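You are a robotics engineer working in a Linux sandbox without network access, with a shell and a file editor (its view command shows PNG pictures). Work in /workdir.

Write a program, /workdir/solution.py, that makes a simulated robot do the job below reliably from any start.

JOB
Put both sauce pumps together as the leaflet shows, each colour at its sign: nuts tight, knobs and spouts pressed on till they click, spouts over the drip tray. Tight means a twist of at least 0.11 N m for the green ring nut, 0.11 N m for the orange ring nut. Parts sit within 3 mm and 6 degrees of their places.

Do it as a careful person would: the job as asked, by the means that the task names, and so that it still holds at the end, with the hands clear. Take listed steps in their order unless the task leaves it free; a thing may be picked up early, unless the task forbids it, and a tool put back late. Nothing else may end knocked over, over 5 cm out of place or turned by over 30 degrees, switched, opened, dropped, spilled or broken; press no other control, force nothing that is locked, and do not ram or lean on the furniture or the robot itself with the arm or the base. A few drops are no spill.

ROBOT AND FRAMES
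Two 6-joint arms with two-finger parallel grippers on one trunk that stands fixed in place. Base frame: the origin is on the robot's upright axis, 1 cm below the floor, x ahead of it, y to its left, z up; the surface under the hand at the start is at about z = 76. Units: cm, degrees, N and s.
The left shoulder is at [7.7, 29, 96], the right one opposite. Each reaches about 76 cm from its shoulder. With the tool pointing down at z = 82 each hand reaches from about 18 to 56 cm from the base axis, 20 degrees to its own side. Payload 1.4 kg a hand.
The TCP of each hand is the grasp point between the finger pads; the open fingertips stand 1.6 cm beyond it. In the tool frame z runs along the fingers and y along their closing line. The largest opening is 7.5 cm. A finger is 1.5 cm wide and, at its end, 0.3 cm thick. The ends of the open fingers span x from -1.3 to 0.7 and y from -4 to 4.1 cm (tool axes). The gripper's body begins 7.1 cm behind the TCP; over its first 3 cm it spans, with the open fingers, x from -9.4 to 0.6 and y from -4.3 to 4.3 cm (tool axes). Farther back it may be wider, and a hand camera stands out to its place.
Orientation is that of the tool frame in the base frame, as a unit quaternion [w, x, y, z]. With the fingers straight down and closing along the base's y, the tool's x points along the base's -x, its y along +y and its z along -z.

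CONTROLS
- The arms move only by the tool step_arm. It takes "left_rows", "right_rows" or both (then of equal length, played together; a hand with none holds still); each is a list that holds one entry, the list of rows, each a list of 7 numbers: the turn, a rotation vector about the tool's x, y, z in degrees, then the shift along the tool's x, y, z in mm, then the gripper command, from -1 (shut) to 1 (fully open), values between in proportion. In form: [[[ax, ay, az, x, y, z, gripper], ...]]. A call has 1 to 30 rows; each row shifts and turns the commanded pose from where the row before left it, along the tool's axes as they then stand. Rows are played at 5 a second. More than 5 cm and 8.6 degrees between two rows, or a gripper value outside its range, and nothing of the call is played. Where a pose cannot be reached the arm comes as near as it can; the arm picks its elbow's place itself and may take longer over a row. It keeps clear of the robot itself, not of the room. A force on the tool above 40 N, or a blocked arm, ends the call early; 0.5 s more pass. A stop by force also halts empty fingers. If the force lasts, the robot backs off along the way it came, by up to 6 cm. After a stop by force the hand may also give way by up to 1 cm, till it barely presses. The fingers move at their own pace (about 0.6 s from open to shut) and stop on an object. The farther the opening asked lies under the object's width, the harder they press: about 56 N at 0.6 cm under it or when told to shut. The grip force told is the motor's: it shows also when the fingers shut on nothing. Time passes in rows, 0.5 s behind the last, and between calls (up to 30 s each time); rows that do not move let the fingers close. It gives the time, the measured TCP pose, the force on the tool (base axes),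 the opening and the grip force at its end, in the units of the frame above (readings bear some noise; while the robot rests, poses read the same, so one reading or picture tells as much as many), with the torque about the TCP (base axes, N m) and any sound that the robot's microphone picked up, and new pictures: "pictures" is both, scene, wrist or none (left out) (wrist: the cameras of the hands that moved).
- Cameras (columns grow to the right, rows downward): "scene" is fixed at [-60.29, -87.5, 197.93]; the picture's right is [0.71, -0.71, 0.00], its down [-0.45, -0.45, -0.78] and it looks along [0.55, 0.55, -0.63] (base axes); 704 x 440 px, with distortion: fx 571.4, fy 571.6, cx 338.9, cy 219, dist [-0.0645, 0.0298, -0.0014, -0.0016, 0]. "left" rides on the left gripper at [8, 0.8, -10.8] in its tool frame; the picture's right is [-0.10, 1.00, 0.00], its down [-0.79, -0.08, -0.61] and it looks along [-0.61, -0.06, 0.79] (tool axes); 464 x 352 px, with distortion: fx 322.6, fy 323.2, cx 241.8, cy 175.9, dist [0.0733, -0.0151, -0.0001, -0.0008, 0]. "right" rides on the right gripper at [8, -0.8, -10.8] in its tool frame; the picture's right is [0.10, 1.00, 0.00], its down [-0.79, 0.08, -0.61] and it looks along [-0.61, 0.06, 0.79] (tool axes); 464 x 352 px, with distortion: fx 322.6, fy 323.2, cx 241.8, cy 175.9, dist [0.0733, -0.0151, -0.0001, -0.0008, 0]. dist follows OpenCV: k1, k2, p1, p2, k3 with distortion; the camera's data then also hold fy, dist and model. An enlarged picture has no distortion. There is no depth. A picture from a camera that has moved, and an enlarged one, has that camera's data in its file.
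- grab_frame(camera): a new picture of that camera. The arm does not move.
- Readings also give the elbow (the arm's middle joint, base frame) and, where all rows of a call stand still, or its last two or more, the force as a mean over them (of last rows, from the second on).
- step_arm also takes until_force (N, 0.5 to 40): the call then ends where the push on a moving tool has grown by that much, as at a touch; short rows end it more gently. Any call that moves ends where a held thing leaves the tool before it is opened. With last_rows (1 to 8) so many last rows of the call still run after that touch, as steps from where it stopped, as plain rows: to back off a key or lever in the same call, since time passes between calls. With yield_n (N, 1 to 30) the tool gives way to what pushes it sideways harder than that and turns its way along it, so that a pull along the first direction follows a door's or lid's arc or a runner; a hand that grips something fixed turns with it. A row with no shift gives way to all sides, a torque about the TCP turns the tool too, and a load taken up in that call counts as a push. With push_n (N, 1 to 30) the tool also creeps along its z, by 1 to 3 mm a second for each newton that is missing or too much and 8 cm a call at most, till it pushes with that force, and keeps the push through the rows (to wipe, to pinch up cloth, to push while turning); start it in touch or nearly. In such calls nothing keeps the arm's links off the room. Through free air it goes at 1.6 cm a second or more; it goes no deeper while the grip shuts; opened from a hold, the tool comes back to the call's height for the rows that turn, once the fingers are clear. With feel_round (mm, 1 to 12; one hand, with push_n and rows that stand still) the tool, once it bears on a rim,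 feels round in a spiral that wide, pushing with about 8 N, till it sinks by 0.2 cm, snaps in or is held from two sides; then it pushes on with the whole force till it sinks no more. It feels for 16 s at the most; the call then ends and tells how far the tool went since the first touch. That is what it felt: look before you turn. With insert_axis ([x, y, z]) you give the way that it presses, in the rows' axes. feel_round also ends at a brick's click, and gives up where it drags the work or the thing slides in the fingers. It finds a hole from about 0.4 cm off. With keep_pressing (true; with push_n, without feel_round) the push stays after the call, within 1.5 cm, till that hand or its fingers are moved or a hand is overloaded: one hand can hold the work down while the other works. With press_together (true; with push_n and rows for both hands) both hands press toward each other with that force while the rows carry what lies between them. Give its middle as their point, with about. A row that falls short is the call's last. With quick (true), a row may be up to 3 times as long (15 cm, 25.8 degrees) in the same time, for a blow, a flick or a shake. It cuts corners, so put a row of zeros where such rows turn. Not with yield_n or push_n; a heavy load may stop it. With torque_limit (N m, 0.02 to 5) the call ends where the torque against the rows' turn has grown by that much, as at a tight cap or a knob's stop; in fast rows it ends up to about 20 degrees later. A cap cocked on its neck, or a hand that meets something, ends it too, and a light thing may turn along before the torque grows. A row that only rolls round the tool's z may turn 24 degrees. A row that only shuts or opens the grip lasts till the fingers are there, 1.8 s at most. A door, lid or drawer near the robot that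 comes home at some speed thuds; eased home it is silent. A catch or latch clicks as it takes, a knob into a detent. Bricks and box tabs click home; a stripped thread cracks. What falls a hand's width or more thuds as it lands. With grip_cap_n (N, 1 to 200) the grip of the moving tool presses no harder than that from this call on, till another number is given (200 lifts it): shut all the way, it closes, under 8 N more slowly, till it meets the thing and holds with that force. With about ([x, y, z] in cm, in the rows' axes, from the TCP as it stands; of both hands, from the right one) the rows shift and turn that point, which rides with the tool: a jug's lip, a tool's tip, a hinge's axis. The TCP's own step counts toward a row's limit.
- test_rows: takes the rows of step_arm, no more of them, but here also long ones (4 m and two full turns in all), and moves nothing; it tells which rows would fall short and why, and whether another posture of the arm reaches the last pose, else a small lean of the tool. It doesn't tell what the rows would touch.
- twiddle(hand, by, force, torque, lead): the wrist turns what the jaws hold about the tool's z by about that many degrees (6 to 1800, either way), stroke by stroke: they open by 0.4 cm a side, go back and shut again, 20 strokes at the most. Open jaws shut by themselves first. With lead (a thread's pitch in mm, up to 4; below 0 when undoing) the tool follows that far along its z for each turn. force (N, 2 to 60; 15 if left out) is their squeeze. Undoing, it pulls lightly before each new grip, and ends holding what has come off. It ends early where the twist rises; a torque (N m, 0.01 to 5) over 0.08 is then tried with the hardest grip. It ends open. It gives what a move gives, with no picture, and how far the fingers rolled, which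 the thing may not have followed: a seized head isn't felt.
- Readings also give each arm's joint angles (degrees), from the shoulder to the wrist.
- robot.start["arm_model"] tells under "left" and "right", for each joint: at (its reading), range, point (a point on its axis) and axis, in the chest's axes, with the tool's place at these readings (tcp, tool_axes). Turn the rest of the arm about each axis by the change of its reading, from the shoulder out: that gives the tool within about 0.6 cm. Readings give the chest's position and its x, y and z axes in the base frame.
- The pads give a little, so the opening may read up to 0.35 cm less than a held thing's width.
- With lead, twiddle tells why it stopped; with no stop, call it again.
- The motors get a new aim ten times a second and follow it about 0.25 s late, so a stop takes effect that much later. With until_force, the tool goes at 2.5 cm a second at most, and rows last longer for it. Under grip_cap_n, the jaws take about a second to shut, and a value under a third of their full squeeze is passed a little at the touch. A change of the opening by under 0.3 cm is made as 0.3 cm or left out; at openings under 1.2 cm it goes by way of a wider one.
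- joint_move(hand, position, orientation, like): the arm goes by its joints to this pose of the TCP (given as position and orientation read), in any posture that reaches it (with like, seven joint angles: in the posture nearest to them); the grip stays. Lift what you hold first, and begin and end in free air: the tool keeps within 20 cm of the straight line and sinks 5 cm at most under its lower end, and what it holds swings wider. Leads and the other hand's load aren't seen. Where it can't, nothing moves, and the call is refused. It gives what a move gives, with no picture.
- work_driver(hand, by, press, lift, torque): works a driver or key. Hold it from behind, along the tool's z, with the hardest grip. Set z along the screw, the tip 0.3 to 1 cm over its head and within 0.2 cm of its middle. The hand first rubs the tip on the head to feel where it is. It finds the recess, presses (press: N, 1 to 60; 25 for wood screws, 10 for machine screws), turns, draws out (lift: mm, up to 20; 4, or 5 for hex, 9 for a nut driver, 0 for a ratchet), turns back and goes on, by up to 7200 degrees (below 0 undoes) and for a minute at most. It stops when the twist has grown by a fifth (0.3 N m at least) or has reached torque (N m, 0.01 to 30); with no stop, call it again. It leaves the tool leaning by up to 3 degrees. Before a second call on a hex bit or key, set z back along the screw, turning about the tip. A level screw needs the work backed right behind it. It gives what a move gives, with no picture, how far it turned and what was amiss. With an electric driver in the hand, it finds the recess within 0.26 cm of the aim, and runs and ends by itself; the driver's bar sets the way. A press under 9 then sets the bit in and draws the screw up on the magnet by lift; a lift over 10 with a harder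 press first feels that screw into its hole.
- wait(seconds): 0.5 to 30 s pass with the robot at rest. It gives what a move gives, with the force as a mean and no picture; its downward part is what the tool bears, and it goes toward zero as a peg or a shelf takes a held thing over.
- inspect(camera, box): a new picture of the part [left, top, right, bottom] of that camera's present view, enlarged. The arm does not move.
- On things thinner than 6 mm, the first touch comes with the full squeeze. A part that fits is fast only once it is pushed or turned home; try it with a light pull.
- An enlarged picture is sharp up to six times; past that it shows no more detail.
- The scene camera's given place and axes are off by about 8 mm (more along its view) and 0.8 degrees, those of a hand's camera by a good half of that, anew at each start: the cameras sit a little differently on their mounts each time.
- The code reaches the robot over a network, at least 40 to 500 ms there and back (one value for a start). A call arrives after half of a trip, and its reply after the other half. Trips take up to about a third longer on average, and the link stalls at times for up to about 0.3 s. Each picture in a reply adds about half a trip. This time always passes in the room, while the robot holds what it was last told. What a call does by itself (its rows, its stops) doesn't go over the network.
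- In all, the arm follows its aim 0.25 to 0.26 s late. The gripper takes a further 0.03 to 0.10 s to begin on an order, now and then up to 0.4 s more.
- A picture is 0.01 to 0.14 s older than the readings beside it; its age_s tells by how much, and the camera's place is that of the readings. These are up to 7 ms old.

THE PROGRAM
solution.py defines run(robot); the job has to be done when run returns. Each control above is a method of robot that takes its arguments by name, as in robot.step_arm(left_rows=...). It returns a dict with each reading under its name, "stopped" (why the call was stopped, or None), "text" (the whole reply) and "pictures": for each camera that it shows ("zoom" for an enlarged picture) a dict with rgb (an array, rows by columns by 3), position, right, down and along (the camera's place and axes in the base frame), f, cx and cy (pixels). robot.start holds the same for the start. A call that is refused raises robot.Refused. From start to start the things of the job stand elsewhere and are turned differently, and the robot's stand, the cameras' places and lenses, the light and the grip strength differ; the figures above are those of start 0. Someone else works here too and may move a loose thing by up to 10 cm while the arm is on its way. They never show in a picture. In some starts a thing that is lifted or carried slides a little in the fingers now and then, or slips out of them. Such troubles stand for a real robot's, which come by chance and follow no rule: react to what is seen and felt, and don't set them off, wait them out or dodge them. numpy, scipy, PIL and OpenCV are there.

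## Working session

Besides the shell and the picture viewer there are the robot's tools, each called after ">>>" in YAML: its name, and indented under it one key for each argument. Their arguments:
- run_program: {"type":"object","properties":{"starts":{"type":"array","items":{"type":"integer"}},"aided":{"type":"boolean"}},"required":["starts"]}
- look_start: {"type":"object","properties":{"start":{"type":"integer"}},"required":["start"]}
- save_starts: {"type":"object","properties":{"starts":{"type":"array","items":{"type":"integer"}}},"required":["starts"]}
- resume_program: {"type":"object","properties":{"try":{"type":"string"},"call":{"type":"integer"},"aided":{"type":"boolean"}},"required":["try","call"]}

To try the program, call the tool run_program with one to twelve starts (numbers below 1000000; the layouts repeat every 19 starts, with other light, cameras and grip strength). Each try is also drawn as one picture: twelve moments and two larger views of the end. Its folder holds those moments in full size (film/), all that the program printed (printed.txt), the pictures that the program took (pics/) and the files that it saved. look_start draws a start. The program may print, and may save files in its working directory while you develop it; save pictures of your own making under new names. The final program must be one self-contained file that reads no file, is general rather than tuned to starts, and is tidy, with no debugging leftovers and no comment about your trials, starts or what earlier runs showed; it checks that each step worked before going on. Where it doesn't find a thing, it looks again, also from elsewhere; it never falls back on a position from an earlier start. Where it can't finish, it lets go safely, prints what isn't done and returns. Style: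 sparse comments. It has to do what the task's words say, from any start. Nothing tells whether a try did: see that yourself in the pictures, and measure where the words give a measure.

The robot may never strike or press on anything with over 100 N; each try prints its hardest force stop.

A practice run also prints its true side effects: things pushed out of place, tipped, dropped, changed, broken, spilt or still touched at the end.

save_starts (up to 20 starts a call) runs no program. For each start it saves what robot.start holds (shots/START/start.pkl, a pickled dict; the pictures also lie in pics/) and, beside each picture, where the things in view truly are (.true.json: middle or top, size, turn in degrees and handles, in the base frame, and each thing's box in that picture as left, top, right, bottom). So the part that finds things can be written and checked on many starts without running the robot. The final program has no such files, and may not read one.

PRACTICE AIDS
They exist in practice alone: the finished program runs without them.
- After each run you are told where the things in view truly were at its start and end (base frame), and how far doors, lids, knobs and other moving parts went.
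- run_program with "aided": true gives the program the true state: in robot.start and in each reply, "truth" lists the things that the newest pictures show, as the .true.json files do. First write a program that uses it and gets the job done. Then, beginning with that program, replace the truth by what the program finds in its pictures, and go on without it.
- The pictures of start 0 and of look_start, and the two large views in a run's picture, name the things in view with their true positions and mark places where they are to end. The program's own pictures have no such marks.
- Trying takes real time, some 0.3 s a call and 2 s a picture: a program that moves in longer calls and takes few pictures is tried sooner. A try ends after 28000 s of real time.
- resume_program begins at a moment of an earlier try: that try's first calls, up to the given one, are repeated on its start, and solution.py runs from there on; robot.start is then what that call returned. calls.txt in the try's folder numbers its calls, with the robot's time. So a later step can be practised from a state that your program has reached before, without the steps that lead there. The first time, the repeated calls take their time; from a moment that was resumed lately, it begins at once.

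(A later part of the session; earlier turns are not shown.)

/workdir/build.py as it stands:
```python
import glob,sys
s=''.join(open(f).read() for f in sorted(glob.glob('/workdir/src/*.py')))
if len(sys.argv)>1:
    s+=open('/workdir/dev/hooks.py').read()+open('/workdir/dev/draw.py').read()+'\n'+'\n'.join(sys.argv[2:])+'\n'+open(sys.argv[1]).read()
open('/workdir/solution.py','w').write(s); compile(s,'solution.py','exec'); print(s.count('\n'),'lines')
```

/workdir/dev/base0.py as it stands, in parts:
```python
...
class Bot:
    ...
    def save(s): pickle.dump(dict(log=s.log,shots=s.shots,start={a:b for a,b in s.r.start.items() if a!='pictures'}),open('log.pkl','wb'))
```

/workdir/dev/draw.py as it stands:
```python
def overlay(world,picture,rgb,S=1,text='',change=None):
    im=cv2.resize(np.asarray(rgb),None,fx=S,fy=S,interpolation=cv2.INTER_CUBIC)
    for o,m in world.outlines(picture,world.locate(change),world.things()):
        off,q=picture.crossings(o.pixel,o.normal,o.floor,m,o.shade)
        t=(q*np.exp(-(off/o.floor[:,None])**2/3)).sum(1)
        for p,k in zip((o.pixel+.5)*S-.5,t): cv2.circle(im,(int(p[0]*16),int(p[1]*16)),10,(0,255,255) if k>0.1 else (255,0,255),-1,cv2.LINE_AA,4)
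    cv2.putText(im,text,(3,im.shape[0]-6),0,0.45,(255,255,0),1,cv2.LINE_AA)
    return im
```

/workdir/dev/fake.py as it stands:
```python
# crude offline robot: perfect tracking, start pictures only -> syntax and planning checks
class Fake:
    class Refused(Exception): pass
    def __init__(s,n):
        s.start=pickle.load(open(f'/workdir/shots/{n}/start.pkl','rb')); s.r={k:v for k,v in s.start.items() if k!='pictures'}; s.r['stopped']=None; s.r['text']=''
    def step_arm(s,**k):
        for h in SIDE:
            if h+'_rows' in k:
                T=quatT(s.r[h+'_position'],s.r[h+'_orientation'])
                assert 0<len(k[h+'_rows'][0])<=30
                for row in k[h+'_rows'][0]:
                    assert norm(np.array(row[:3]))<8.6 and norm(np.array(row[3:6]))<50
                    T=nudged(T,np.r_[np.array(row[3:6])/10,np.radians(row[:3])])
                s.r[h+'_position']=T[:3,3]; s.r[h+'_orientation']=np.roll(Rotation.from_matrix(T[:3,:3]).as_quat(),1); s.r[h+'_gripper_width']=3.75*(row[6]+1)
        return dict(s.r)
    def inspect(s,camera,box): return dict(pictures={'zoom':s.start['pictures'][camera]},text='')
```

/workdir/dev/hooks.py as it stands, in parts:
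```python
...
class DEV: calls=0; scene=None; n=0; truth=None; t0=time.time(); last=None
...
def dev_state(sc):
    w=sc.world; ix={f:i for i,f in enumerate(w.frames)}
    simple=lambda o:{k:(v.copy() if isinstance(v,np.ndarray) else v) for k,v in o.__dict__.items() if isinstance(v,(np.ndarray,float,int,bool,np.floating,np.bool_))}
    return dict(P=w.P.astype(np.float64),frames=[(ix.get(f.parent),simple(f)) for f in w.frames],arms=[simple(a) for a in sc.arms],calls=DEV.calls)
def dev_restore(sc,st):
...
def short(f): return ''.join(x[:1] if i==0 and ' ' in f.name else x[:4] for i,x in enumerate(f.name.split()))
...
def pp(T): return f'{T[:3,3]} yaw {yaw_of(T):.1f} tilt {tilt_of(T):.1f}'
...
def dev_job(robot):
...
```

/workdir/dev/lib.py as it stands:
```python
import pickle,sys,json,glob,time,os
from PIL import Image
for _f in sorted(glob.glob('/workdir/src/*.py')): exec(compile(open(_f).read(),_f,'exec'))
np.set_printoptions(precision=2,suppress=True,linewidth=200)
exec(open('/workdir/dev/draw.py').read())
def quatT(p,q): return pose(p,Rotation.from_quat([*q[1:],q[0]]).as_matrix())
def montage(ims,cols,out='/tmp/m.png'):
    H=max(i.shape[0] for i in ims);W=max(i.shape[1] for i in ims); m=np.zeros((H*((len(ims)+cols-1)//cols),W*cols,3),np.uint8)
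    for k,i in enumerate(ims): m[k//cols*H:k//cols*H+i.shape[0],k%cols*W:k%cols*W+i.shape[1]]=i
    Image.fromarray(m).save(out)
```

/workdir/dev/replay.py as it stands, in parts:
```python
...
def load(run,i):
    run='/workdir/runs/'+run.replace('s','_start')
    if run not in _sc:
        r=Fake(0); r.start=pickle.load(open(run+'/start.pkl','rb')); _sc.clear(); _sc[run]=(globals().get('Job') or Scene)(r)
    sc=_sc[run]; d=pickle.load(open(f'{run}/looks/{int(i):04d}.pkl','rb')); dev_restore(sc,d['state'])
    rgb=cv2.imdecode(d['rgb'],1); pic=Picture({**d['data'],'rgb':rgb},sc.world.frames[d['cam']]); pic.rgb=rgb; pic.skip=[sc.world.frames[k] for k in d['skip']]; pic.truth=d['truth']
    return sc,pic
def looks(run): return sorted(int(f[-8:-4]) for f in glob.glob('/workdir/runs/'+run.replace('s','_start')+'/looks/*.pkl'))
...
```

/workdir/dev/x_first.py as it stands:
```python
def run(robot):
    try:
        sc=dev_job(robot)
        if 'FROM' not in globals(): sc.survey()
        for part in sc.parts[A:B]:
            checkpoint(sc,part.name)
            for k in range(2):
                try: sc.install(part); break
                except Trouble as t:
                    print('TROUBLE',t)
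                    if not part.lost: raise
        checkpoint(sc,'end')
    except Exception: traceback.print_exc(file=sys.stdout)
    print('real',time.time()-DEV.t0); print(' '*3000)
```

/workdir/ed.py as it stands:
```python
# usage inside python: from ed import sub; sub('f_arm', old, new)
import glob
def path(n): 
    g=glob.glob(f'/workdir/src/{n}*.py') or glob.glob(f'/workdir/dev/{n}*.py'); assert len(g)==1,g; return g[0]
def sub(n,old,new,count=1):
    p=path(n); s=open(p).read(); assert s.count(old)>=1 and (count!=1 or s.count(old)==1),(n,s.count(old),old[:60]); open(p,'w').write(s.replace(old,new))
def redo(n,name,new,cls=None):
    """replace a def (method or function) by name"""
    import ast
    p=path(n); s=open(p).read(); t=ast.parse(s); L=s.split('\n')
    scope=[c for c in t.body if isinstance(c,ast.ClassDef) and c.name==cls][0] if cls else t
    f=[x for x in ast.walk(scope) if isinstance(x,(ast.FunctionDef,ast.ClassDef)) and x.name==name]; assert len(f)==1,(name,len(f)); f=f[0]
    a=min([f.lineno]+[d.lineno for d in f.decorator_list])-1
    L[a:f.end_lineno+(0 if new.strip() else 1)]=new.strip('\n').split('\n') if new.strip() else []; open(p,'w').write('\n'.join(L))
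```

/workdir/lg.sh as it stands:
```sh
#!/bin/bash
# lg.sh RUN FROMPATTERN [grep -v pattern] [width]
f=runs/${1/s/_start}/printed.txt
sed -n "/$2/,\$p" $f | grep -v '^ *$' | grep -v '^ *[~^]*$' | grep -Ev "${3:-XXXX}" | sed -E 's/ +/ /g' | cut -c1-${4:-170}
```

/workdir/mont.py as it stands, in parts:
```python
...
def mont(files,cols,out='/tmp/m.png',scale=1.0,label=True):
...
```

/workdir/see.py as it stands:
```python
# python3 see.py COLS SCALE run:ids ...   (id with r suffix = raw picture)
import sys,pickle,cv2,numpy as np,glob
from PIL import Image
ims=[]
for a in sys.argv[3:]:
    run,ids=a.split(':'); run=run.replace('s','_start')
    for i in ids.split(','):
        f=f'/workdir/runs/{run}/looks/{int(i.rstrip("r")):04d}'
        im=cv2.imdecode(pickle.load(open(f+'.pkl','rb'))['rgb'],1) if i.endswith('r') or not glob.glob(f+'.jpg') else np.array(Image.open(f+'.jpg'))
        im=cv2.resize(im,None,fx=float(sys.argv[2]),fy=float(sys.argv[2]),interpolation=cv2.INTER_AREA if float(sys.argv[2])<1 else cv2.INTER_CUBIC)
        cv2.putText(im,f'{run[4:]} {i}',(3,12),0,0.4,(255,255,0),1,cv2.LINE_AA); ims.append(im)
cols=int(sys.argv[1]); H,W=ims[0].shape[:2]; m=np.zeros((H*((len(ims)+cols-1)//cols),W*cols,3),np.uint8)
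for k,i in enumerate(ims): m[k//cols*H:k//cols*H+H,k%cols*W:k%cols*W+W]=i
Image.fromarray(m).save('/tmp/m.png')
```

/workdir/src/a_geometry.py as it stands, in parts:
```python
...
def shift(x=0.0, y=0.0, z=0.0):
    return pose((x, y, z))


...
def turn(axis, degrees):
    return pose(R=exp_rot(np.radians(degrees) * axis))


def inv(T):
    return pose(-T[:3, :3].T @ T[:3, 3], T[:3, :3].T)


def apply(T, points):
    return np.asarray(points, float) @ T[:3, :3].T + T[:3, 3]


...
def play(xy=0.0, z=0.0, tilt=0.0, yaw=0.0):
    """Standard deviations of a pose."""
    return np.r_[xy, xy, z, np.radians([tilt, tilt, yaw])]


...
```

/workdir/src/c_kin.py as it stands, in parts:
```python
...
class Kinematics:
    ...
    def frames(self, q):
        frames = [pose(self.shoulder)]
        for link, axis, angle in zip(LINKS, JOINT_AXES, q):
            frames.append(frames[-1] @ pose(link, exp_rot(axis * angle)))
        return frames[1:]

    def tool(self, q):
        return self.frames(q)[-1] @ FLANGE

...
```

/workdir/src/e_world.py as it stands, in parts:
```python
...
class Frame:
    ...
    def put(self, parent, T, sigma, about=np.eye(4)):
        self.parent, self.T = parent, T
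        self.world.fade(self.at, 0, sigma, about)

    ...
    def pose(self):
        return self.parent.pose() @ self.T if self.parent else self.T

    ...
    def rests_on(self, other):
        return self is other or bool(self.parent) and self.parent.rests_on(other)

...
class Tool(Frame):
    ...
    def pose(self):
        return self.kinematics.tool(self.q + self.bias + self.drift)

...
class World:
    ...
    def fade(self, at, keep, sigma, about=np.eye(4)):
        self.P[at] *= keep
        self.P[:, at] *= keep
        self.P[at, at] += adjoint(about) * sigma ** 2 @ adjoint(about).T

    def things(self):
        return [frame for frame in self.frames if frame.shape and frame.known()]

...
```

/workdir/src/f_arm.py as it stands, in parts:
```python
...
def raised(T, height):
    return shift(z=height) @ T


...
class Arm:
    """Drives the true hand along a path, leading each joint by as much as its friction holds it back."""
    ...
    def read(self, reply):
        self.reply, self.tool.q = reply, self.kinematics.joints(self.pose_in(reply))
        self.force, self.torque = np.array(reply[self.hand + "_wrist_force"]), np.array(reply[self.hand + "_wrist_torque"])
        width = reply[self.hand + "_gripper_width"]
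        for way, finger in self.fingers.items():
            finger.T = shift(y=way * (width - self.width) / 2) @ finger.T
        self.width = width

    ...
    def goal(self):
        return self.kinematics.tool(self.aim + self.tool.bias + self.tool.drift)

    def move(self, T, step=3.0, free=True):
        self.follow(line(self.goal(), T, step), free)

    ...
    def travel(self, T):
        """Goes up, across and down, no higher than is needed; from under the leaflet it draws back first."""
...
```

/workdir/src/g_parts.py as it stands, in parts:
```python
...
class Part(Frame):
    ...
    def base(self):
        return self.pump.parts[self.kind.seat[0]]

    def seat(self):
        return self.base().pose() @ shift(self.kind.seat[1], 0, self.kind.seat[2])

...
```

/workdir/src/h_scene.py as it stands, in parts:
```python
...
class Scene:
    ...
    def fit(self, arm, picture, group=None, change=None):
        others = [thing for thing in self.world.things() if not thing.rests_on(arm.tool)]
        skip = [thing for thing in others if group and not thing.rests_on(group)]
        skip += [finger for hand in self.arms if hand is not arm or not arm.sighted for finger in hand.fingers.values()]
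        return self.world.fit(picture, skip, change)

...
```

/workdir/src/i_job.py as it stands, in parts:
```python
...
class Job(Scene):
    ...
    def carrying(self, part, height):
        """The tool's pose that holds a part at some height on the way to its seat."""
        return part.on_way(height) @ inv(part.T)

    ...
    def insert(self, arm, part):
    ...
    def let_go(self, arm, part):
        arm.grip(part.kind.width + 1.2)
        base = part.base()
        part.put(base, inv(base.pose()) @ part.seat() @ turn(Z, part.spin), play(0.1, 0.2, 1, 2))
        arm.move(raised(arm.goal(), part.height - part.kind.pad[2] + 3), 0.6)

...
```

```bash
cd /workdir && cat > /tmp/e.py <<'E'
import sys; sys.path.insert(0,'/workdir')
from ed import *
sub('i_job','''        base = part.base()
        part.put(base, inv(base.pose()) @ part.seat() @ turn(Z, part.spin), play(0.1, 0.2, 1, 2))
''','''        part.put(part.base(), shift(part.kind.seat[1], 0, part.kind.seat[2]), play(0.1, 0.2, 1, 2))
        part.spin = 0
''')
sub('x_first',"        for part in sc.parts[A:B]:","        exec(globals().get('PRE',''))\n        for part in sc.parts[A:B]:")
E
python3 /tmp/e.py; python3 build.py dev/x_first.py 'A,B=3,12' 'FROM="014s1",134' 'PRE="j=sc.parts[1]; j.put(j.parent,j.T@turn(Z,180),play(.05,.05,.3,.3))"'
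```

```text
1520 lines
```

>>> resume_program:
  try: "014_start1"
  call: 134

```text
start 1: the program ran to its end; ended at 914 s after 349 calls; force stops 0; side effects: pumps rod tartare is still touched; picture: runs/015_start1/film.png
truly, at the start (base frame, cm): sauce station middle [45.5, 3.3, 77.1], turned -94.0 degrees; sauce jar middle [55.2, 20.5, 79.5], turned -92.0 degrees; green jar lid middle [55.6, 31.0, 76.7], turned -92.0 degrees; green pump barrel middle [43.1, 19.0, 80.1], turned -92.0 degrees; valve ball middle [32.3, 3.0, 75.6], turned -157.0 degrees; pump spring middle [34.3, 24.4, 77.3], turned -92.0 degrees; green piston middle [43.4, 25.8, 79.5], turned -92.0 degrees; portion collar middle [34.6, 29.9, 76.1], turned -92.0 degrees; sauce jar middle [53.8, -14.9, 79.5], turned -94.0 degrees; orange jar lid middle [53.2, -25.4, 76.7], turned -94.0 degrees; orange pump barrel middle [42.0, -12.2, 80.1], turned -94.0 degrees; valve ball middle [36.6, -10.7, 76.1], turned -99.0 degrees; pump spring middle [32.7, -16.6, 77.3], turned -94.0 degrees; orange piston middle [41.6, -19.0, 79.5], turned -94.0 degrees; portion collar middle [32.3, -22.1, 76.1], turned -94.0 degrees; green ring nut middle [34.8, 35.9, 76.1], turned -92.0 degrees
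truly, at the end (base frame, cm): sauce station middle [45.5, 3.3, 77.1], turned -94.0 degrees; sauce jar middle [49.1, 8.0, 79.8], turned -94.0 degrees; green jar lid middle [49.2, 8.0, 84.8], turned -94.0 degrees; green pump barrel middle [51.3, 8.0, 81.9], turned -94.0 degrees; green piston middle [51.1, 7.9, 92.0], turned -109.0 degrees; portion collar middle [34.6, 30.0, 76.1], turned -93.0 degrees; sauce jar middle [48.5, -1.8, 79.8], turned -94.0 degrees; orange jar lid middle [48.5, -1.8, 84.8], turned -94.0 degrees; orange pump barrel middle [50.6, -2.0, 81.9], turned -94.0 degrees; orange piston middle [41.6, -19.0, 79.5], turned -94.0 degrees; portion collar middle [32.3, -22.1, 76.1], turned -94.0 degrees; green ring nut middle [34.8, 36.0, 76.2], turned -93.0 degrees; green pump knob middle [40.1, 31.2, 76.5], turned -93.0 degrees; green spout middle [43.8, 36.3, 78.5], turned -92.0 degrees; orange ring nut middle [32.0, -28.1, 76.2], turned -94.0 degrees; orange pump knob middle [37.7, -23.9, 76.5], turned -94.0 degrees
```

```bash
cd /workdir && ./lg.sh 015s1 '==' 'look|travel|settle|move|sees' 130 | head -120
```

```text
== orange lid @call 134 t=241 real=100
 plan[134] orange lid right cost 14 lean 20 yaw -5 spin 0
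 grip[143] right (0, 30.0) width 5.73 F [1.3 0.1 0.9] grip 28.6
 sight[152] orange lid off [ 0.35 -0.24 1.48] yaw -0.7 tilt 0.5 pad [-0.17 0.01 0.86]
 sight[155] orange lid off [ 0.04 -0.01 1.19] yaw -0.1 tilt 0.1 pad [-0.17 0.01 0.87]
 bear[157] (3.0, 0, 0) d [-0.13 -0.01 -0.39] F [1.1 1. 5.3] M [ 0.01 0.06 -0.03]
 work_in[157] True rise 0.03 goal 0.27 miss 0.13
 work_in[158] True rise 0.09 goal 0.15 miss 0.09
 grip[159] right (7.0,) width 7.04 F [1. 0. 0.2] grip 0.1
 sight[162] orange lid off [-0.05 -0.04 0.05] yaw -0.0 tilt 0.1
== green barrel @call 162 t=290 real=147
 plan[162] green barrel left cost 12 lean 25 yaw -19 spin 0
 grip[169] left (0, 30.0) width 2.85 F [0.3 0.9 1.4] grip 29.2
 sight[178] green barrel off [-0.07 -0.22 8.21] yaw 0.5 tilt 0.5 pad [-0.19 -0.01 1.08]
 sight[181] green barrel off [-0.02 -0.05 8.42] yaw 0.1 tilt 0.2 pad [-0.19 -0.01 1.09]
 bear[183] (3.0, 0, 0) d [-0.21 -0.09 -0.23] F [ 0.5 -0.3 -0.7] M [-0.04 0.01 -0.02]
 work_in[183] True rise 7.36 goal 7.45 miss 0.23
 bear[185] (3.0, 0, 0) d [-0.15 -0.09 0.19] F [-1.8 1.2 -0.6] M [-0.01 -0.05 -0.02]
 bear[186] (3.0, 0.15, 0.8999999999999999) d [-0.25 -0.25 -0.35] F [ 0.5 -0.7 1.5] M [ 0.01 0.06 -0.02]
 work_in[186] True rise 0.01 goal 0.15 miss 0.35
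 grip[187] left (4.2,) width 4.14 F [-0.8 0.3 0.5] grip 0.0
 sight[190] green barrel off [-0.03 0.12 0.06] yaw 0.2 tilt 0.3
== orange barrel @call 190 t=343 real=217
 plan[190] orange barrel right cost 11 lean 25 yaw 25 spin 0
 grip[198] right (0, 30.0) width 2.92 F [-0.6 -0.6 0.3] grip 29.1
 sight[206] orange barrel off [-0.01 -0.31 8.28] yaw 0.3 tilt 0.4 pad [0.17 0.03 0.74]
 sight[211] orange barrel off [ 0.05 -0.02 8.23] yaw -0.1 tilt 0.2 pad [0.16 0.03 0.75]
 bear[213] (3.0, 0, 0) d [-0.63 -0.23 -0.93] F [2.7 0.8 0.5] M [-0.01 -0.04 0.01]
 work_in[213] True rise 6.67 goal 7.45 miss 0.67
 bear[215] (3.0, 0, 0) d [-0.43 -0.04 0.28] F [-0.8 -0.6 -0.3] M [-0.02 0.02 -0.02]
 bear[216] (3.0, 0.15, 0.8999999999999999) d [-0.32 -0.41 -0.44] F [2.6 1.8 2.5] M [-0.03 0.06 0. ]
 work_in[216] True rise 0.05 goal 0.15 miss 0.52
 grip[217] right (4.2,) width 4.21 F [1.9 1.7 0.7] grip 0.0
 sight[220] orange barrel off [ 0.01 -0.02 0.04] yaw 0.4 tilt 0.5
== green ball @call 220 t=401 real=290
 plan[220] green ball left cost 3 lean 15 yaw -45 spin 30
 grip[227] left (0, 15) width 1.47 F [-0.7 0.1 1.1] grip 16.7
 [229] step_arm: None ['the left forearm leant on something, up to 7 N']
 spot[231] station True [44.81 3.46 74.41] yaw -3.3 tilt 0.0
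 spot[236] station True [45.62 2.84 74.41] yaw -4.5 tilt 0.0
 sight[245] green ball off [-0.31 -0.27 9.63] yaw -0.0 tilt 0.3 pad [-0.07 0. 0.83]
 sight[249] green ball off [ 0.03 -0.06 9.36] yaw 0.2 tilt 0.2 pad [-0.06 0.01 0.82]
 bear[251] (3.0, 0, 0) d [ 0.03 0.03 -0.15] F [ 1.5 -1.1 2.6] M [-0.03 0. -0.01]
 work_in[251] True rise 8.65 goal 8.65 miss 0.04
 work_in[252] True rise 9.19 goal 9.25 miss 0.10
 [253] step_arm: None ['heard: thud']
 grip[253] left (2.8,) width 2.76 F [-1. 0.5 -0.9] grip 0.0
 sight[256] green ball off [0. 0. 0.] yaw 0.0 tilt 0.0
== orange ball @call 256 t=459 real=351
 plan[256] orange ball right cost 7 lean 20 yaw 30 spin 0
 grip[264] right (0, 15) width 1.47 F [0.9 0.1 1.3] grip 15.8
 sight[275] orange ball off [ 0.04 -0.44 9.43] yaw -0.4 tilt 0.5 pad [-0.11 0.01 0.88]
 sight[279] orange ball off [-0.06 -0.13 9.64] yaw -0.2 tilt 0.4 pad [-0.09 0.01 0.85]
 bear[281] (3.0, 0, 0) d [ 0. 0.01 -0.21] F [1.7 0.9 2.3] M [ 0. -0.01 0.02]
 work_in[281] True rise 8.59 goal 8.65 miss 0.01
 bear[283] (3.0, 0, 0) d [-0.24 -0.15 -0.18] F [2.5 0.8 0.7] M [0.03 0. 0. ]
 work_in[283] True rise 8.92 goal 9.25 miss 0.28
 grip[284] right (2.8,) width 2.76 F [2.5 0.2 0.5] grip 0.0
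 sight[287] orange ball off [0. 0. 0.] yaw 0.0 tilt 0.0
== green spring @call 287 t=513 real=405
 plan[287] green spring left cost 8 lean 20 yaw -19 spin 0
 grip[294] left (0, 15) width 2.14 F [-0.5 1.1 1.7] grip 16.4
 sight[305] green spring off [0.01 0.02 7.54] yaw -0.4 tilt 0.2 pad [-0.18 0.02 0.89]
 bear[307] (3.0, 0, 0) d [-0.04 0.14 -0.08] F [ 1.1 -1.9 3.6] M [ 0.04 -0.01 0.01]
 bear[308] (3.0, 0.15, 0.0) d [-0.25 -0.17 -0.08] F [-0.4 0.3 2.2] M [ 0.03 -0.09 0. ]
 bear[309] (3.0, 0.3, 0.0) d [-0.21 -0.06 -0.07] F [-2. 2. 0.1] M [-0.06 -0.04 -0.03]
 bear[310] (3.0, 0.45, 0.0) d [-0.22 -0.02 -0.07] F [-1.4 0.5 0.1] M [-0.03 -0.07 -0.04]
 bear[311] (3.0, 0.6, 0.0) d [-0.18 -0.05 -0.07] F [-1.7 1. -0.6] M [-0.1 -0.06 -0.01]
 work_in[311] False rise 7.13 goal 7.05 miss 0.19
 sight[313] green spring off [-0.01 0.16 7.1 ] yaw 0.2 tilt 0.4 pad [-0.13 0.01 0.96]
 sight[318] green spring off [-0.12 -0.25 7.87] yaw -0.4 tilt 0.6 pad [-0.14 0.02 0.97]
 sight[323] green spring off [-0.04 0.03 8.02] yaw 0.1 tilt 0.3 pad [-0.14 0.01 0.96]
 bear[325] (3.0, 0, 0) d [0.05 0.14 0.09] F [-1.1 0.8 0.8] M [-0.03 -0.01 -0.02]
 bear[326] (3.0, 0.15, 0.0) d [-0.31 -0.1 -0.58] F [-0.3 -0.2 -0.4] M [-0.02 -0.05 -0.05]
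 work_in[326] True rise 6.62 goal 7.05 miss 0.33
 bear[328] (3.0, 0, 0) d [-0.32 -0.2 0.12] F [-0.5 0.1 1.2] M [-0.05 0. 0.01]
 bear[329] (3.0, 0.15, 0.0) d [-0.24 -0.22 0.2 ] F [-2.4 2.4 -0.3] M [-0.01 -0.01 0.01]
 bear[330] (3.0, 0.3, 0.0) d [-0.28 -0.09 -0.49] F [-0.1 -0.6 1.4] M [-0.04 0.03 -0.02]
 work_in[330] True rise 5.26 goal 5.55 miss 0.30
 grip[331] left (3.4000000000000004,) width 3.43 F [-0.1 0.1 0.6] grip 0.0
 sight[334] green spring off [0. 0. 0.] yaw 0.0 tilt 0.0
== orange spring @call 334 t=607 real=582
 plan[334] orange spring right cost 6 lean 20 yaw 26 spin 0
 grip[341] right (0, 15) width 2.16 F [0.5 0.1 1.4] grip 15.9
 sight[351] orange spring off [0.02 0.02 8. ] yaw 0.2 tilt 0.8 pad [-0.08 -0.02 0.99]
 bear[353] (3.0, 0, 0) d [-0.28 -0. 0.2 ] F [0.2 0.5 1.1] M [-0.05 -0.03 0.02]
 bear[354] (3.0, 0.15, 0.0) d [-0.06 -0.27 -0. ] F [1.7 0.6 1. ] M [ 0.03 0.05 -0.03]
 bear[355] (3.0, 0.3, 0.0) d [ 0.18 -0.36 -0.01] F [2.5 1.7 3.9] M [0.06 0.04 0.06]
 bear[356] (3.0, 0.45, 0.0) d [ 0.14 -0.3 -0.08] F [2.7 2. 2.5] M [-0.02 -0.01 -0.04]
 bear[357] (3.0, 0.6, 0.0) d [ 0.21 -0.32 -0.1 ] F [2.4 1.2 3.3] M [-0.01 -0.05 -0.05]
 work_in[357] False rise 7.10 goal 7.05 miss 0.38
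 sight[359] orange spring off [ 0.16 -0.02 7.12] yaw 0.1 tilt 1.4 pad [-0.04 -0. 1.01]
 sight[364] orange spring off [ 0.04 -0.11 7.77] yaw -0.3 tilt 0.1 pad [ 0. -0.01 0.94]
 sight[370] orange spring off [-0.02 0.11 8.09] yaw 0.3 tilt 0.1 pad [ 0.03 -0.01 0.9 ]
 sight[373] orange spring off [-0.08 0.01 7.81] yaw -0.2 tilt 0.4 pad [ 0.04 -0. 0.89]
 bear[375] (3.0, 0, 0) d [ 0.15 -0.04 0.17] F [2.4 1. 4.1] M [-0.01 -0.01 0. ]
 bear[376] (3.0, 0.15, 0.0) d [ 0.09 -0.39 0.14] F [2.4 1.2 4.7] M [-0.04 0.07 0.01]
 bear[377] (3.0, 0.3, 0.0) d [ 0.02 -0.5 -0.94] F [2.8 2. 0.1] M [-0.01 0.02 -0.02]
 work_in[377] True rise 6.26 goal 7.05 miss 0.50
 bear[379] (3.0, 0, 0) d [ 0.09 -0.48 0.6 ] F [-1.5 -0.9 -0.4] M [ 0.03 -0.01 0.01]
 bear[380] (3.0, 0.15, 0.0) d [ 0.08 -0.41 0.22] F [0.2 0.6 3.3] M [-0.04 -0.01 0.02]
 bear[381] (3.0, 0.3, 0.0) d [ 0.15 -0.36 0.25] F [-0.2 0.4 2.2] M [-0.05 0.03 -0.05]
 bear[382] (3.0, 0.45, 0.0) d [-0.03 -0.3 -0.76] F [0. 1.8 1.8] M [-0.04 0.02 -0.03]
 work_in[382] True rise 5.11 goal 5.55 miss 0.30
 grip[383] right (3.4000000000000004,) width 3.36 F [-0.3 -0.9 -1.1] grip 0.0
 sight[386] orange spring off [0. 0. 0.] yaw 0.0 tilt 0.0
== green piston @call 386 t=711 real=759
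 plan[386] green piston left cost 12 lean 20 yaw -4 spin 345
 grip[393] left (0, 30.0) width 0.9 F [ 0.1 -1.5 -0.2] grip 38.3
 sight[403] green piston off [-0.23 -0.4 3.73] yaw -0.7 tilt 1.0 pad [ 0.16 -0.01 0.76]
 sight[409] green piston off [0.03 0.08 3.81] yaw 0.0 tilt 0.5 pad [ 0.13 -0.02 0.79]
 bear[411] (3.0, 0, 0) d [-0.12 0.21 -0.58] F [-1.2 -0.7 -1. ] M [-0.01 0.04 0.01]
 work_in[411] True rise 2.62 goal 3.05 miss 0.24
 bear[413] (3.0, 0, 0) d [0.02 0.16 0.23] F [ 0.9 -0.1 4.3] M [-0.04 0.05 0.01]
 bear[414] (3.0, 0.15, 0.0) d [-0.17 -0.18 0.23] F [-0.6 0.8 0.9] M [ 0.03 -0.02 0.04]
 bear[415] (3.0, 0.3, 0.0) d [-0.12 -0.13 0.25] F [ 1.3 -0.2 1.8] M [-0.01 0.02 -0.01]
 bear[416] (3.0, 0.45, 0.0) d [-0.1 -0.18 0.21] F [-1.3 -0.2 3.2] M [-0.03 -0.06 -0.03]
 bear[417] (3.0, 0.6, 0.0) d [-0.07 -0.3 0.23] F [-0.6 0.7 -0.4] M [-0.04 -0.04 -0.01]
 work_in[417] False rise 0.23 goal 0.15 miss 0.31
 sight[419] green piston off [ 0.13 -0.05 0.08] yaw 0.5 tilt 0.7 pad [ 0.16 -0. 0.83]
```

```bash
cd /workdir && ./lg.sh 015s1 '== green ball' XXX 150 | head -24; python3 see.py 3 1 015s1:225,230r,181,305,313,409
```

```text
== green ball @call 220 t=401 real=290
 plan[220] green ball left cost 3 lean 15 yaw -45 spin 30
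 travel[221] right to [ 43.59 -10.7 98.89] err [-0.05 -0.04 0.21] q [ 26. 21. -13. 59. 15. -32.]
 travel[222] left to [32.28 2.75 80.39] err [ 0.04 -0.26 0.29] q [-45. 29. 18. 29. 0. -2.]
 look 223 l x2.0 lfing:67 lfing:79 stat:23 gball:69
 sees[223] green ball True [32.44 2.56 74.54] yaw 0.0 tilt 0.0
 settle[224] err [0.1 0.13 0.27] F [ 0. -0.8 1.1]
 look 225 l x1.9 lfing:59 lfing:78 stat:19 gball:66
 sees[225] green ball True [32.46 2.59 74.53] yaw -0.0 tilt 0.0
 move[226] left err [ 0.07 0.05 -0.04] F [-0.1 0.1 1. ] M [0.02 0.04 0.02]
 grip[227] left (0, 15) width 1.47 F [-0.7 0.1 1.1] grip 16.7
 move[228] left err [-0.04 0.41 -0.72] F [ 0.1 -0.4 -1.6] M [-0.01 0.01 -0.01]
 [229] step_arm: None ['the left forearm leant on something, up to 7 N']
 travel[229] left to [51.42 7.26 90.35] err [ 0.3 -0.15 1.23] q [-25. 58. -58. 76. 1. -8.]
 look 231 r x1.0 rfing:79 rfing:80 stat:55 gjar:58 glid:71 gbarr:70 ojar:62 olid:71 obarr:48
 spot[231] station True [44.81 3.46 74.41] yaw -3.3 tilt 0.0
 travel[232] right to [43.06 -9.93 98.9 ] err [-0.07 0.09 0.13] q [ 27. 21. -13. 59. 15. -32.]
 move[234] left err [ 0.31 -0.07 0.72] F [ 3.3 -1. 0. ] M [ 0.01 0.02 -0.02]
 travel[234] left to [50.41 8.22 90.36] err [ 0.31 -0.07 0.72] q [-25. 51. -44. 69. 2. -9.]
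 look 236 r x1.0 rfing:77 rfing:79 stat:53 gjar:56 glid:72 gbarr:69 ojar:66 olid:74 obarr:55
 spot[236] station True [45.62 2.84 74.41] yaw -4.5 tilt 0.0
 travel[237] right to [ 43.58 -10.51 98.9 ] err [ 0.12 -0.15 0.39] q [ 26. 21. -14. 59. 15. -32.]
 move[239] left err [-0.25 -0.03 -0.44] F [ 2.5 -1.4 0.1] M [-0.01 0.02 0.02]
 travel[239] left to [51.32 7.48 90.36] err [-0.25 -0.03 -0.44] q [-26. 56. -50. 72. 2. -8.]
```

View /tmp/m.png

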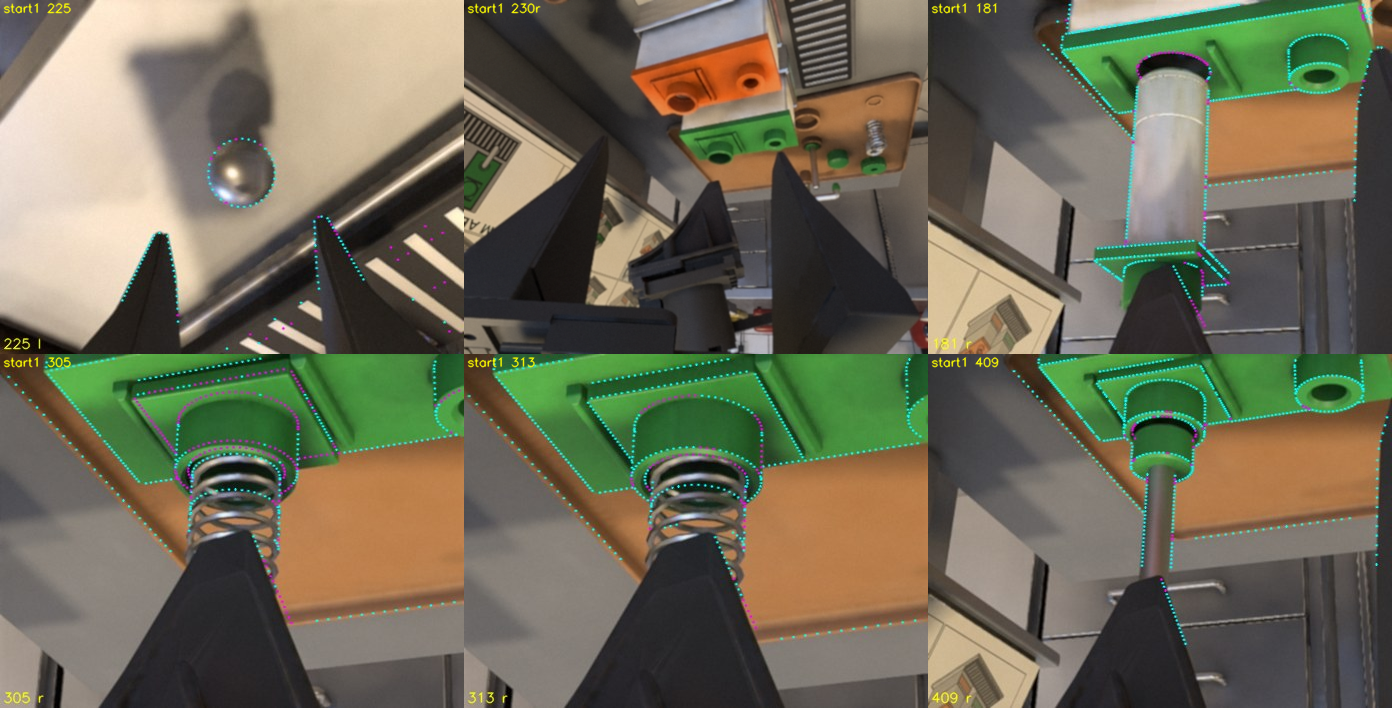

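```bash
cd /workdir && cat > /tmp/a.py <<'E'
exec(open('/workdir/dev/replay.py').read())
ims=[]
for i in (190,220,223,230,231,236,240):
    sc,pic=load('015s1',i); w=sc.world; a=sc.arms[pic.camera.name[0]=='r']
    f=w.fit(pic,pic.skip); print(i,pp(sc.station.pose()),np.degrees(a.tool.bias),np.degrees(f.change[a.tool.at]+f.change[a.tool.drift_at]),' '.join(f'{short(k)}:{v*100:.0f}' for k,v in f.support.items()))
    if i in(223,230,231): ims+=[overlay(w,pic,pic.rgb,1,f'{i} before'),overlay(w,pic,pic.rgb,1,f'{i} after',f.change)]
montage(ims[::2]+ims[1::2],3)
E
python3 /tmp/a.py; sed -n 226,232p runs/015_start1/calls.txt; ls runs/015_start1/film
```

```text
190 [45.63  2.5  74.3 ] yaw -4.9 tilt 0.0 [-0.95  0.41  0.46  0.86 -0.8  -0.36] [-0.    0.01 -0.   -0.01  0.02 -0.  ] gtray:81 gjar:49 glid:77 gbarr:75 olid:75
220 [45.71  2.65 74.41] yaw -4.8 tilt 0.0 [-1.08 -0.26  0.56 -2.26  0.26  1.39] [-0.04  0.05 -0.06  0.01  0.02 -0.01] glid:71 gbarr:62 otray:82 ojar:60 olid:61 obarr:42
223 [45.7   2.64 74.4 ] yaw -4.8 tilt 0.0 [-1.1  -0.26  0.58 -2.29  0.27  1.37] [0.3  0.12 0.15 0.05 0.14 0.01] lfing:67 lfing:79 stat:23 gball:69
230 [45.69  2.65 74.4 ] yaw -4.8 tilt 0.0 [-0.86  0.79 -0.34  1.37 -0.75 -0.34] [-0.66 -0.01 -0.25 -0.18 -0.5   0.07] rfing:79 rfing:80 stat:40 gtray:63 gjar:11 glid:6 gbarr:29 gspri:27 gpist:12 gnut:20 gcoll:9 gknob:15 gspou:0 ojar:31 olid:8 obarr:25
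231 [45.69  2.65 74.4 ] yaw -4.8 tilt 0.0 [-0.86  0.79 -0.34  1.37 -0.75 -0.34] [-0.01  0.1   0.   -0.32 -0.18 -0.16] rfing:79 rfing:80 stat:56 gjar:57 glid:70 gbarr:69 ojar:60 olid:71 obarr:49
236 [44.81  3.46 74.41] yaw -3.3 tilt 0.0 [-0.86  0.79 -0.33  1.32 -0.75 -0.36] [-0.    0.02  0.05  0.21  0.11  0.1 ] rfing:77 rfing:79 stat:53 gjar:56 glid:73 gbarr:69 ojar:62 olid:72 obarr:53
240 [45.62  2.84 74.41] yaw -4.5 tilt 0.0 [-0.86  0.79 -0.34  1.35 -0.76 -0.34] [ 0.21 -0.11 -0.03  0.14  0.13  0.05] rfing:82 rfing:76 stat:54 gtray:73 gjar:59 glid:71 gbarr:66 gspri:39 gpist:42 gnut:75 gcoll:62 gknob:74 ojar:56 olid:71 obarr:53
226 414.3 s step_arm
227 417.4 s step_arm
228 419.2 s step_arm
229 424.8 s step_arm
230 424.9 s inspect
231 425.3 s inspect
232 428.8 s step_arm
00_117s.png
01_145s.png
02_188s.png
03_225s.png
04_265s.png
05_312s.png
06_386s.png
07_454s.png
08_536s.png
09_629s.png
10_782s.png
11_914s.png
```

View /tmp/m.png

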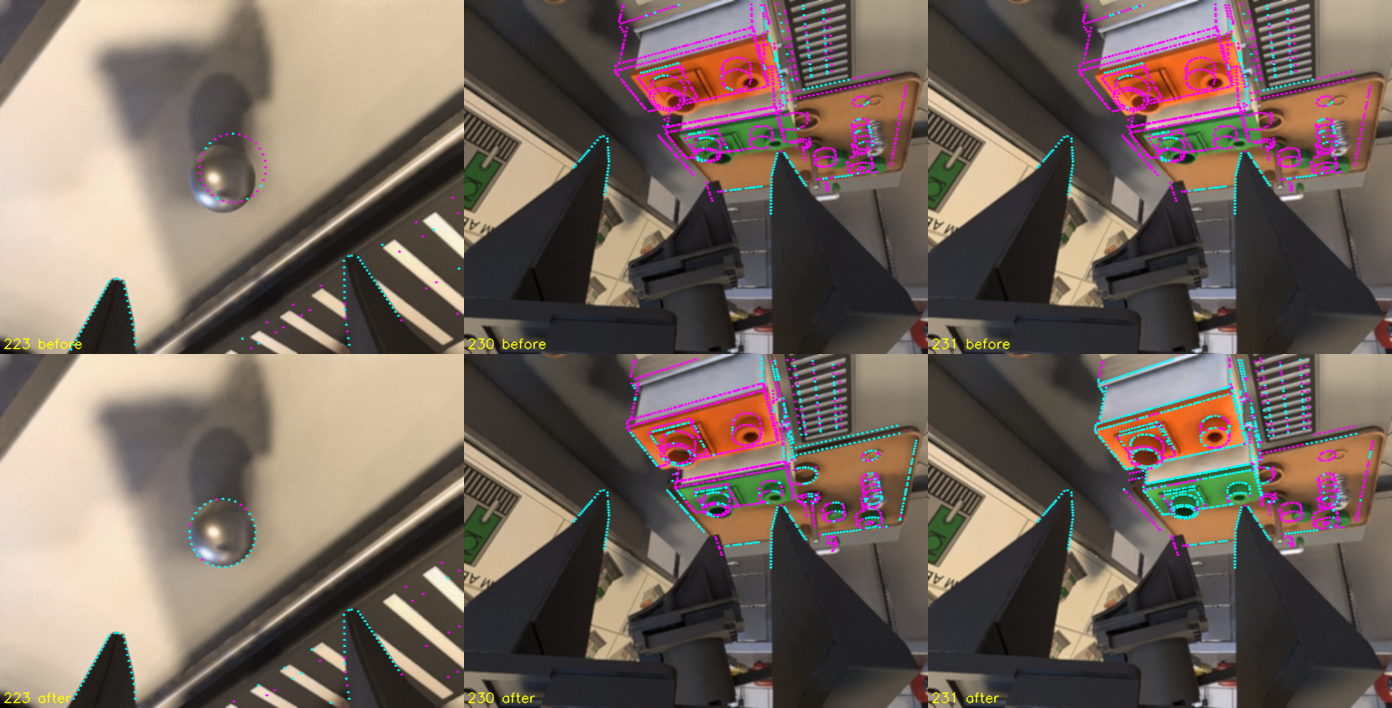

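```bash
cd /workdir && cat > dev/x_peek.py <<'E'
def run(robot):
    sc=dev_job(robot); arm=sc.arms[0]; R=sc.arms[1]
    print('X believed right',np.degrees(R.tool.q),R.kinematics.tool(R.tool.q)[:3,3])
    def show(r): print('X',r['right_position'],r['right_joint angles'],r['left_position'],r['left_joint angles'],r['chest position'],r['left_elbow'])
    show(robot.start); part=sc.parts[6]; sc.world.accept
    _send=Arm.send
    def send(s,c,**k):
        for i in range(0,len(c),N):
            _send(s,c[i:i+N],**k); show(s.reply)
            if N<30: Image.fromarray(robot.grab_frame(camera='scene')['pictures']['scene']['rgb']).save(f's{DEV.calls}.png')
    Arm.send=send; N=30
    arm.move(raised(arm.goal(),1.3)); part.put(arm.tool,inv(arm.goal())@raised(part.pose(),3.5),play()); N=5
    arm.travel(sc.carrying(part,11.2))
    print(' '*3000)
E
python3 build.py dev/x_peek.py 'FROM="015s1",225'
```

```text
1517 lines
```

>>> resume_program:
  try: "015_start1"
  call: 225

```text
start 1: the program ran to its end; ended at 421 s after 9 calls; force stops 0; side effects: none; picture: runs/016_start1/film.png
truly, at the start (base frame, cm): sauce station middle [45.5, 3.3, 77.1], turned -94.0 degrees; sauce jar middle [55.2, 20.5, 79.5], turned -92.0 degrees; green jar lid middle [55.6, 31.0, 76.7], turned -92.0 degrees; green pump barrel middle [43.1, 19.0, 80.1], turned -92.0 degrees; valve ball middle [32.3, 3.0, 75.6], turned -157.0 degrees; pump spring middle [34.3, 24.4, 77.3], turned -92.0 degrees; green piston middle [43.4, 25.8, 79.5], turned -92.0 degrees; portion collar middle [34.6, 29.9, 76.1], turned -92.0 degrees; sauce jar middle [53.8, -14.9, 79.5], turned -94.0 degrees; orange jar lid middle [53.2, -25.4, 76.7], turned -94.0 degrees; orange pump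 barrel middle [42.0, -12.2, 80.1], turned -94.0 degrees; valve ball middle [36.6, -10.7, 76.1], turned -99.0 degrees; pump spring middle [32.7, -16.6, 77.3], turned -94.0 degrees; orange piston middle [41.6, -19.0, 79.5], turned -94.0 degrees; portion collar middle [32.3, -22.1, 76.1], turned -94.0 degrees; green ring nut middle [34.8, 35.9, 76.1], turned -92.0 degrees
truly, at the end (base frame, cm): sauce station middle [45.5, 3.3, 77.1], turned -94.0 degrees; sauce jar middle [49.1, 8.0, 79.8], turned -94.0 degrees; green jar lid middle [49.1, 8.1, 84.8], turned -94.0 degrees; green pump barrel middle [51.3, 8.0, 81.9], turned -94.0 degrees; valve ball middle [32.3, 3.0, 75.6], turned -157.0 degrees; pump spring middle [34.3, 24.4, 77.3], turned -92.0 degrees; green piston middle [43.4, 25.8, 79.5], turned -92.0 degrees; portion collar middle [34.6, 29.9, 76.1], turned -92.0 degrees; sauce jar middle [48.5, -1.6, 79.8], turned -94.0 degrees; orange jar lid middle [48.5, -1.6, 84.8], turned -94.0 degrees; orange pump barrel middle [50.8, -1.8, 81.9], turned -94.0 degrees; valve ball middle [36.6, -10.7, 76.1], turned -99.0 degrees; pump spring middle [32.7, -16.6, 77.3], turned -94.0 degrees; orange piston middle [41.6, -19.0, 79.5], turned -94.0 degrees; portion collar middle [32.3, -22.1, 76.1], turned -94.0 degrees; green ring nut middle [34.8, 35.9, 76.2], turned -92.0 degrees
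```

```bash
cd /workdir && ./lg.sh 016s1 X XXXX 250; ls runs/016_start1; cat mont.py | head -5
```

```text
X believed right [ 25.53 20.62 -12.93 59.11 15.12 -31.66] [43.37 -9.82 99.79]
X [43.37, -9.79, 99.81] [25.5, 20.7, 0.0, 77.0, 59.1, 74.8, -31.7] [32.21, 3.42, 79.3] [45.0, 30.9, 0.0, 109.3, 26.0, 89.8, 2.3] [-0.01, -0.0, 96.01] [17.0, 18.99, 118.69]
X [43.37, -9.78, 99.81] [25.5, 20.7, 0.0, 77.0, 59.1, 74.8, -31.7] [31.84, 3.93, 79.6] [44.9, 30.8, 0.0, 108.6, 28.7, 89.8, 2.2] [-0.01, -0.0, 96.01] [17.0, 18.99, 118.69]
 move[226] left err [-0.27 0.6 -0.75] F [-1. -0.7 -1.2] M [-0.02 -0.02 0.02]
X [43.37, -9.79, 99.81] [25.5, 20.7, 0.0, 77.0, 59.1, 74.8, -31.7] [26.27, 3.02, 81.96] [52.9, 21.2, 0.0, 117.1, 28.2, 92.0, 9.5] [-0.01, -0.0, 96.01] [13.01, 20.81, 120.6]
X [43.37, -9.79, 99.81] [25.5, 20.7, 0.0, 77.0, 59.1, 74.8, -31.7] [30.73, 3.74, 86.43] [46.2, 20.4, 0.0, 106.6, 38.8, 90.9, 7.7] [-0.01, -0.0, 96.01] [13.72, 21.89, 120.69]
 [229] step_arm: None ['left hand out of reach, approached as far as the arm can: row 2 (row 2: the arm would meet the other arm; short by 1.5 cm and 1.0 degrees)']
X [43.38, -9.79, 99.8] [25.5, 20.7, 0.0, 77.0, 59.1, 74.8, -31.7] [33.86, 4.28, 87.16] [42.2, 23.3, 0.0, 100.7, 41.5, 90.7, 7.1] [-0.01, -0.0, 96.01] [15.19, 21.61, 120.2]
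 [230] step_arm: None ['left hand out of reach, approached as far as the arm can: row 1 (row 1: the arm would meet the other arm; short by 2.5 cm and 3.0 degrees)']
X [43.37, -9.79, 99.81] [25.5, 20.7, 0.0, 77.0, 59.1, 74.8, -31.7] [33.86, 4.28, 87.17] [42.2, 23.3, 0.0, 100.7, 41.5, 90.7, 7.1] [-0.01, -0.0, 96.01] [15.19, 21.61, 120.2]
 travel[230] left to [51.46 7.24 90.63] err [-17.41 -3.59 -3.61] q [-42. 23. 11. 41. 1. -7.]
calls.txt
film
film.png
pics
printed.txt
s227.png
s228.png
s229.png
s230.png
solution.py
start.pkl
import sys
from PIL import Image, ImageDraw
def mont(files,cols,out='/tmp/m.png',scale=1.0,label=True):
    ims=[Image.open(f).convert('RGB') for f in files]
    if scale!=1: ims=[i.resize((int(i.width*scale),int(i.height*scale)),Image.LANCZOS) for i in ims]
```

```bash
cd /workdir && python3 -c "
from mont import mont
mont(['runs/016_start1/s228.png','runs/016_start1/s230.png'],2)"
```

```text
(no output)
```

View /tmp/m.png

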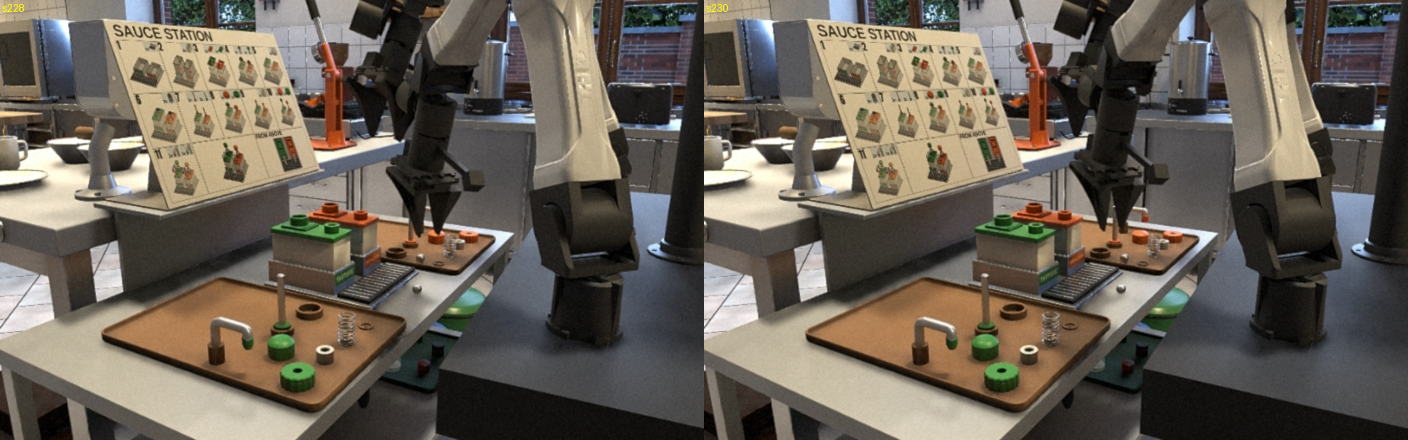

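```bash
cd /workdir && cat > /tmp/a.py <<'E'
exec(open('/workdir/dev/replay.py').read())
from scipy.spatial import cKDTree
def gap(sc):
    c=[np.vstack([apply(t.pose(),t.shape.cloud) for t in sc.world.things() if t.rests_on(a.tool)]) for a in sc.arms]
    s=[]
    for a in sc.arms:
        F=[f[:3,3] for f in a.kinematics.frames(a.tool.q)][2:5]+[a.kinematics.tool(a.tool.q)[:3,3]]
        s.append(np.vstack([np.linspace(p,q,20) for p,q in zip(F,F[1:])]))
    return cKDTree(c[0]).query(c[1])[0].min().round(1),cKDTree(s[0]).query(s[1])[0].min().round(1)
sc,pic=load('015s1',225); sc.arms[0].tool.q=np.radians([-42.2,23.3,10.7,41.5,.7,-7.1]); print('blocked',gap(sc))
sc.arms[0].tool.q=np.radians([-46.2,20.4,16.6,38.8,.9,-7.7]); print('ok',gap(sc))
print([ (i,gap(load('015s1',i)[0])) for i in looks('015s1')[::9]].__repr__().replace('np.float64',''))
# backlash check: correction of joints vs way
rows=[[],[]]
for i in looks('015s1'):
    sc,pic=load('015s1',i); k=int(pic.camera.name[0]=='r'); a=sc.arms[k]
    if pic.f>700 or 228<i<242: continue
    sc.world.fade(a.tool.drift_at,1,np.radians([.3]*6))
    f=sc.world.fit(pic,pic.skip); rows[k].append(np.r_[a.way,np.degrees(a.tool.bias+a.tool.drift+f.change[a.tool.at]+f.change[a.tool.drift_at])])
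for r in rows:
    r=np.array(r); print(len(r))
    for j in range(6): print(j,[(int((r[:,j]==s).sum()),round(float(r[r[:,j]==s,6+j].mean()),2),round(float(r[r[:,j]==s,6+j].std()),2)) for s in (1,-1) if (r[:,j]==s).any()])
E
python3 /tmp/a.py
```

```text
blocked (np.float64(4.1), np.float64(17.0))
ok (np.float64(6.2), np.float64(18.5))
[(138, ((31.0), (44.8))), (162, ((6.6), (19.7))), (189, ((5.8), (19.6))), (211, ((9.0), (20.2))), (240, ((6.5), (19.6))), (262, ((17.8), (31.1))), (290, ((22.3), (36.2))), (318, ((5.7), (19.2))), (350, ((7.6), (20.2))), (373, ((7.6), (20.5))), (408, ((6.5), (20.0))), (435, ((6.6), (19.9))), (468, ((6.4), (19.7)))]
35
0 [(24, -1.18, 0.21), (11, -0.92, 0.21)]
1 [(14, -0.06, 0.16), (21, 0.01, 0.21)]
2 [(25, 0.78, 0.23), (10, 0.76, 0.22)]
3 [(12, -2.47, 0.19), (23, -2.4, 0.22)]
4 [(30, 0.23, 0.21), (5, 0.26, 0.09)]
5 [(23, 1.46, 0.18), (12, 1.34, 0.1)]
25
0 [(19, -1.05, 0.21), (6, -0.77, 0.2)]
1 [(9, 0.5, 0.18), (16, 0.94, 0.27)]
2 [(22, -0.01, 0.42), (3, 0.12, 0.47)]
3 [(6, 1.06, 0.28), (19, 1.08, 0.45)]
4 [(17, -1.0, 0.33), (8, -0.69, 0.22)]
5 [(21, -0.37, 0.31), (4, -0.4, 0.28)]
```

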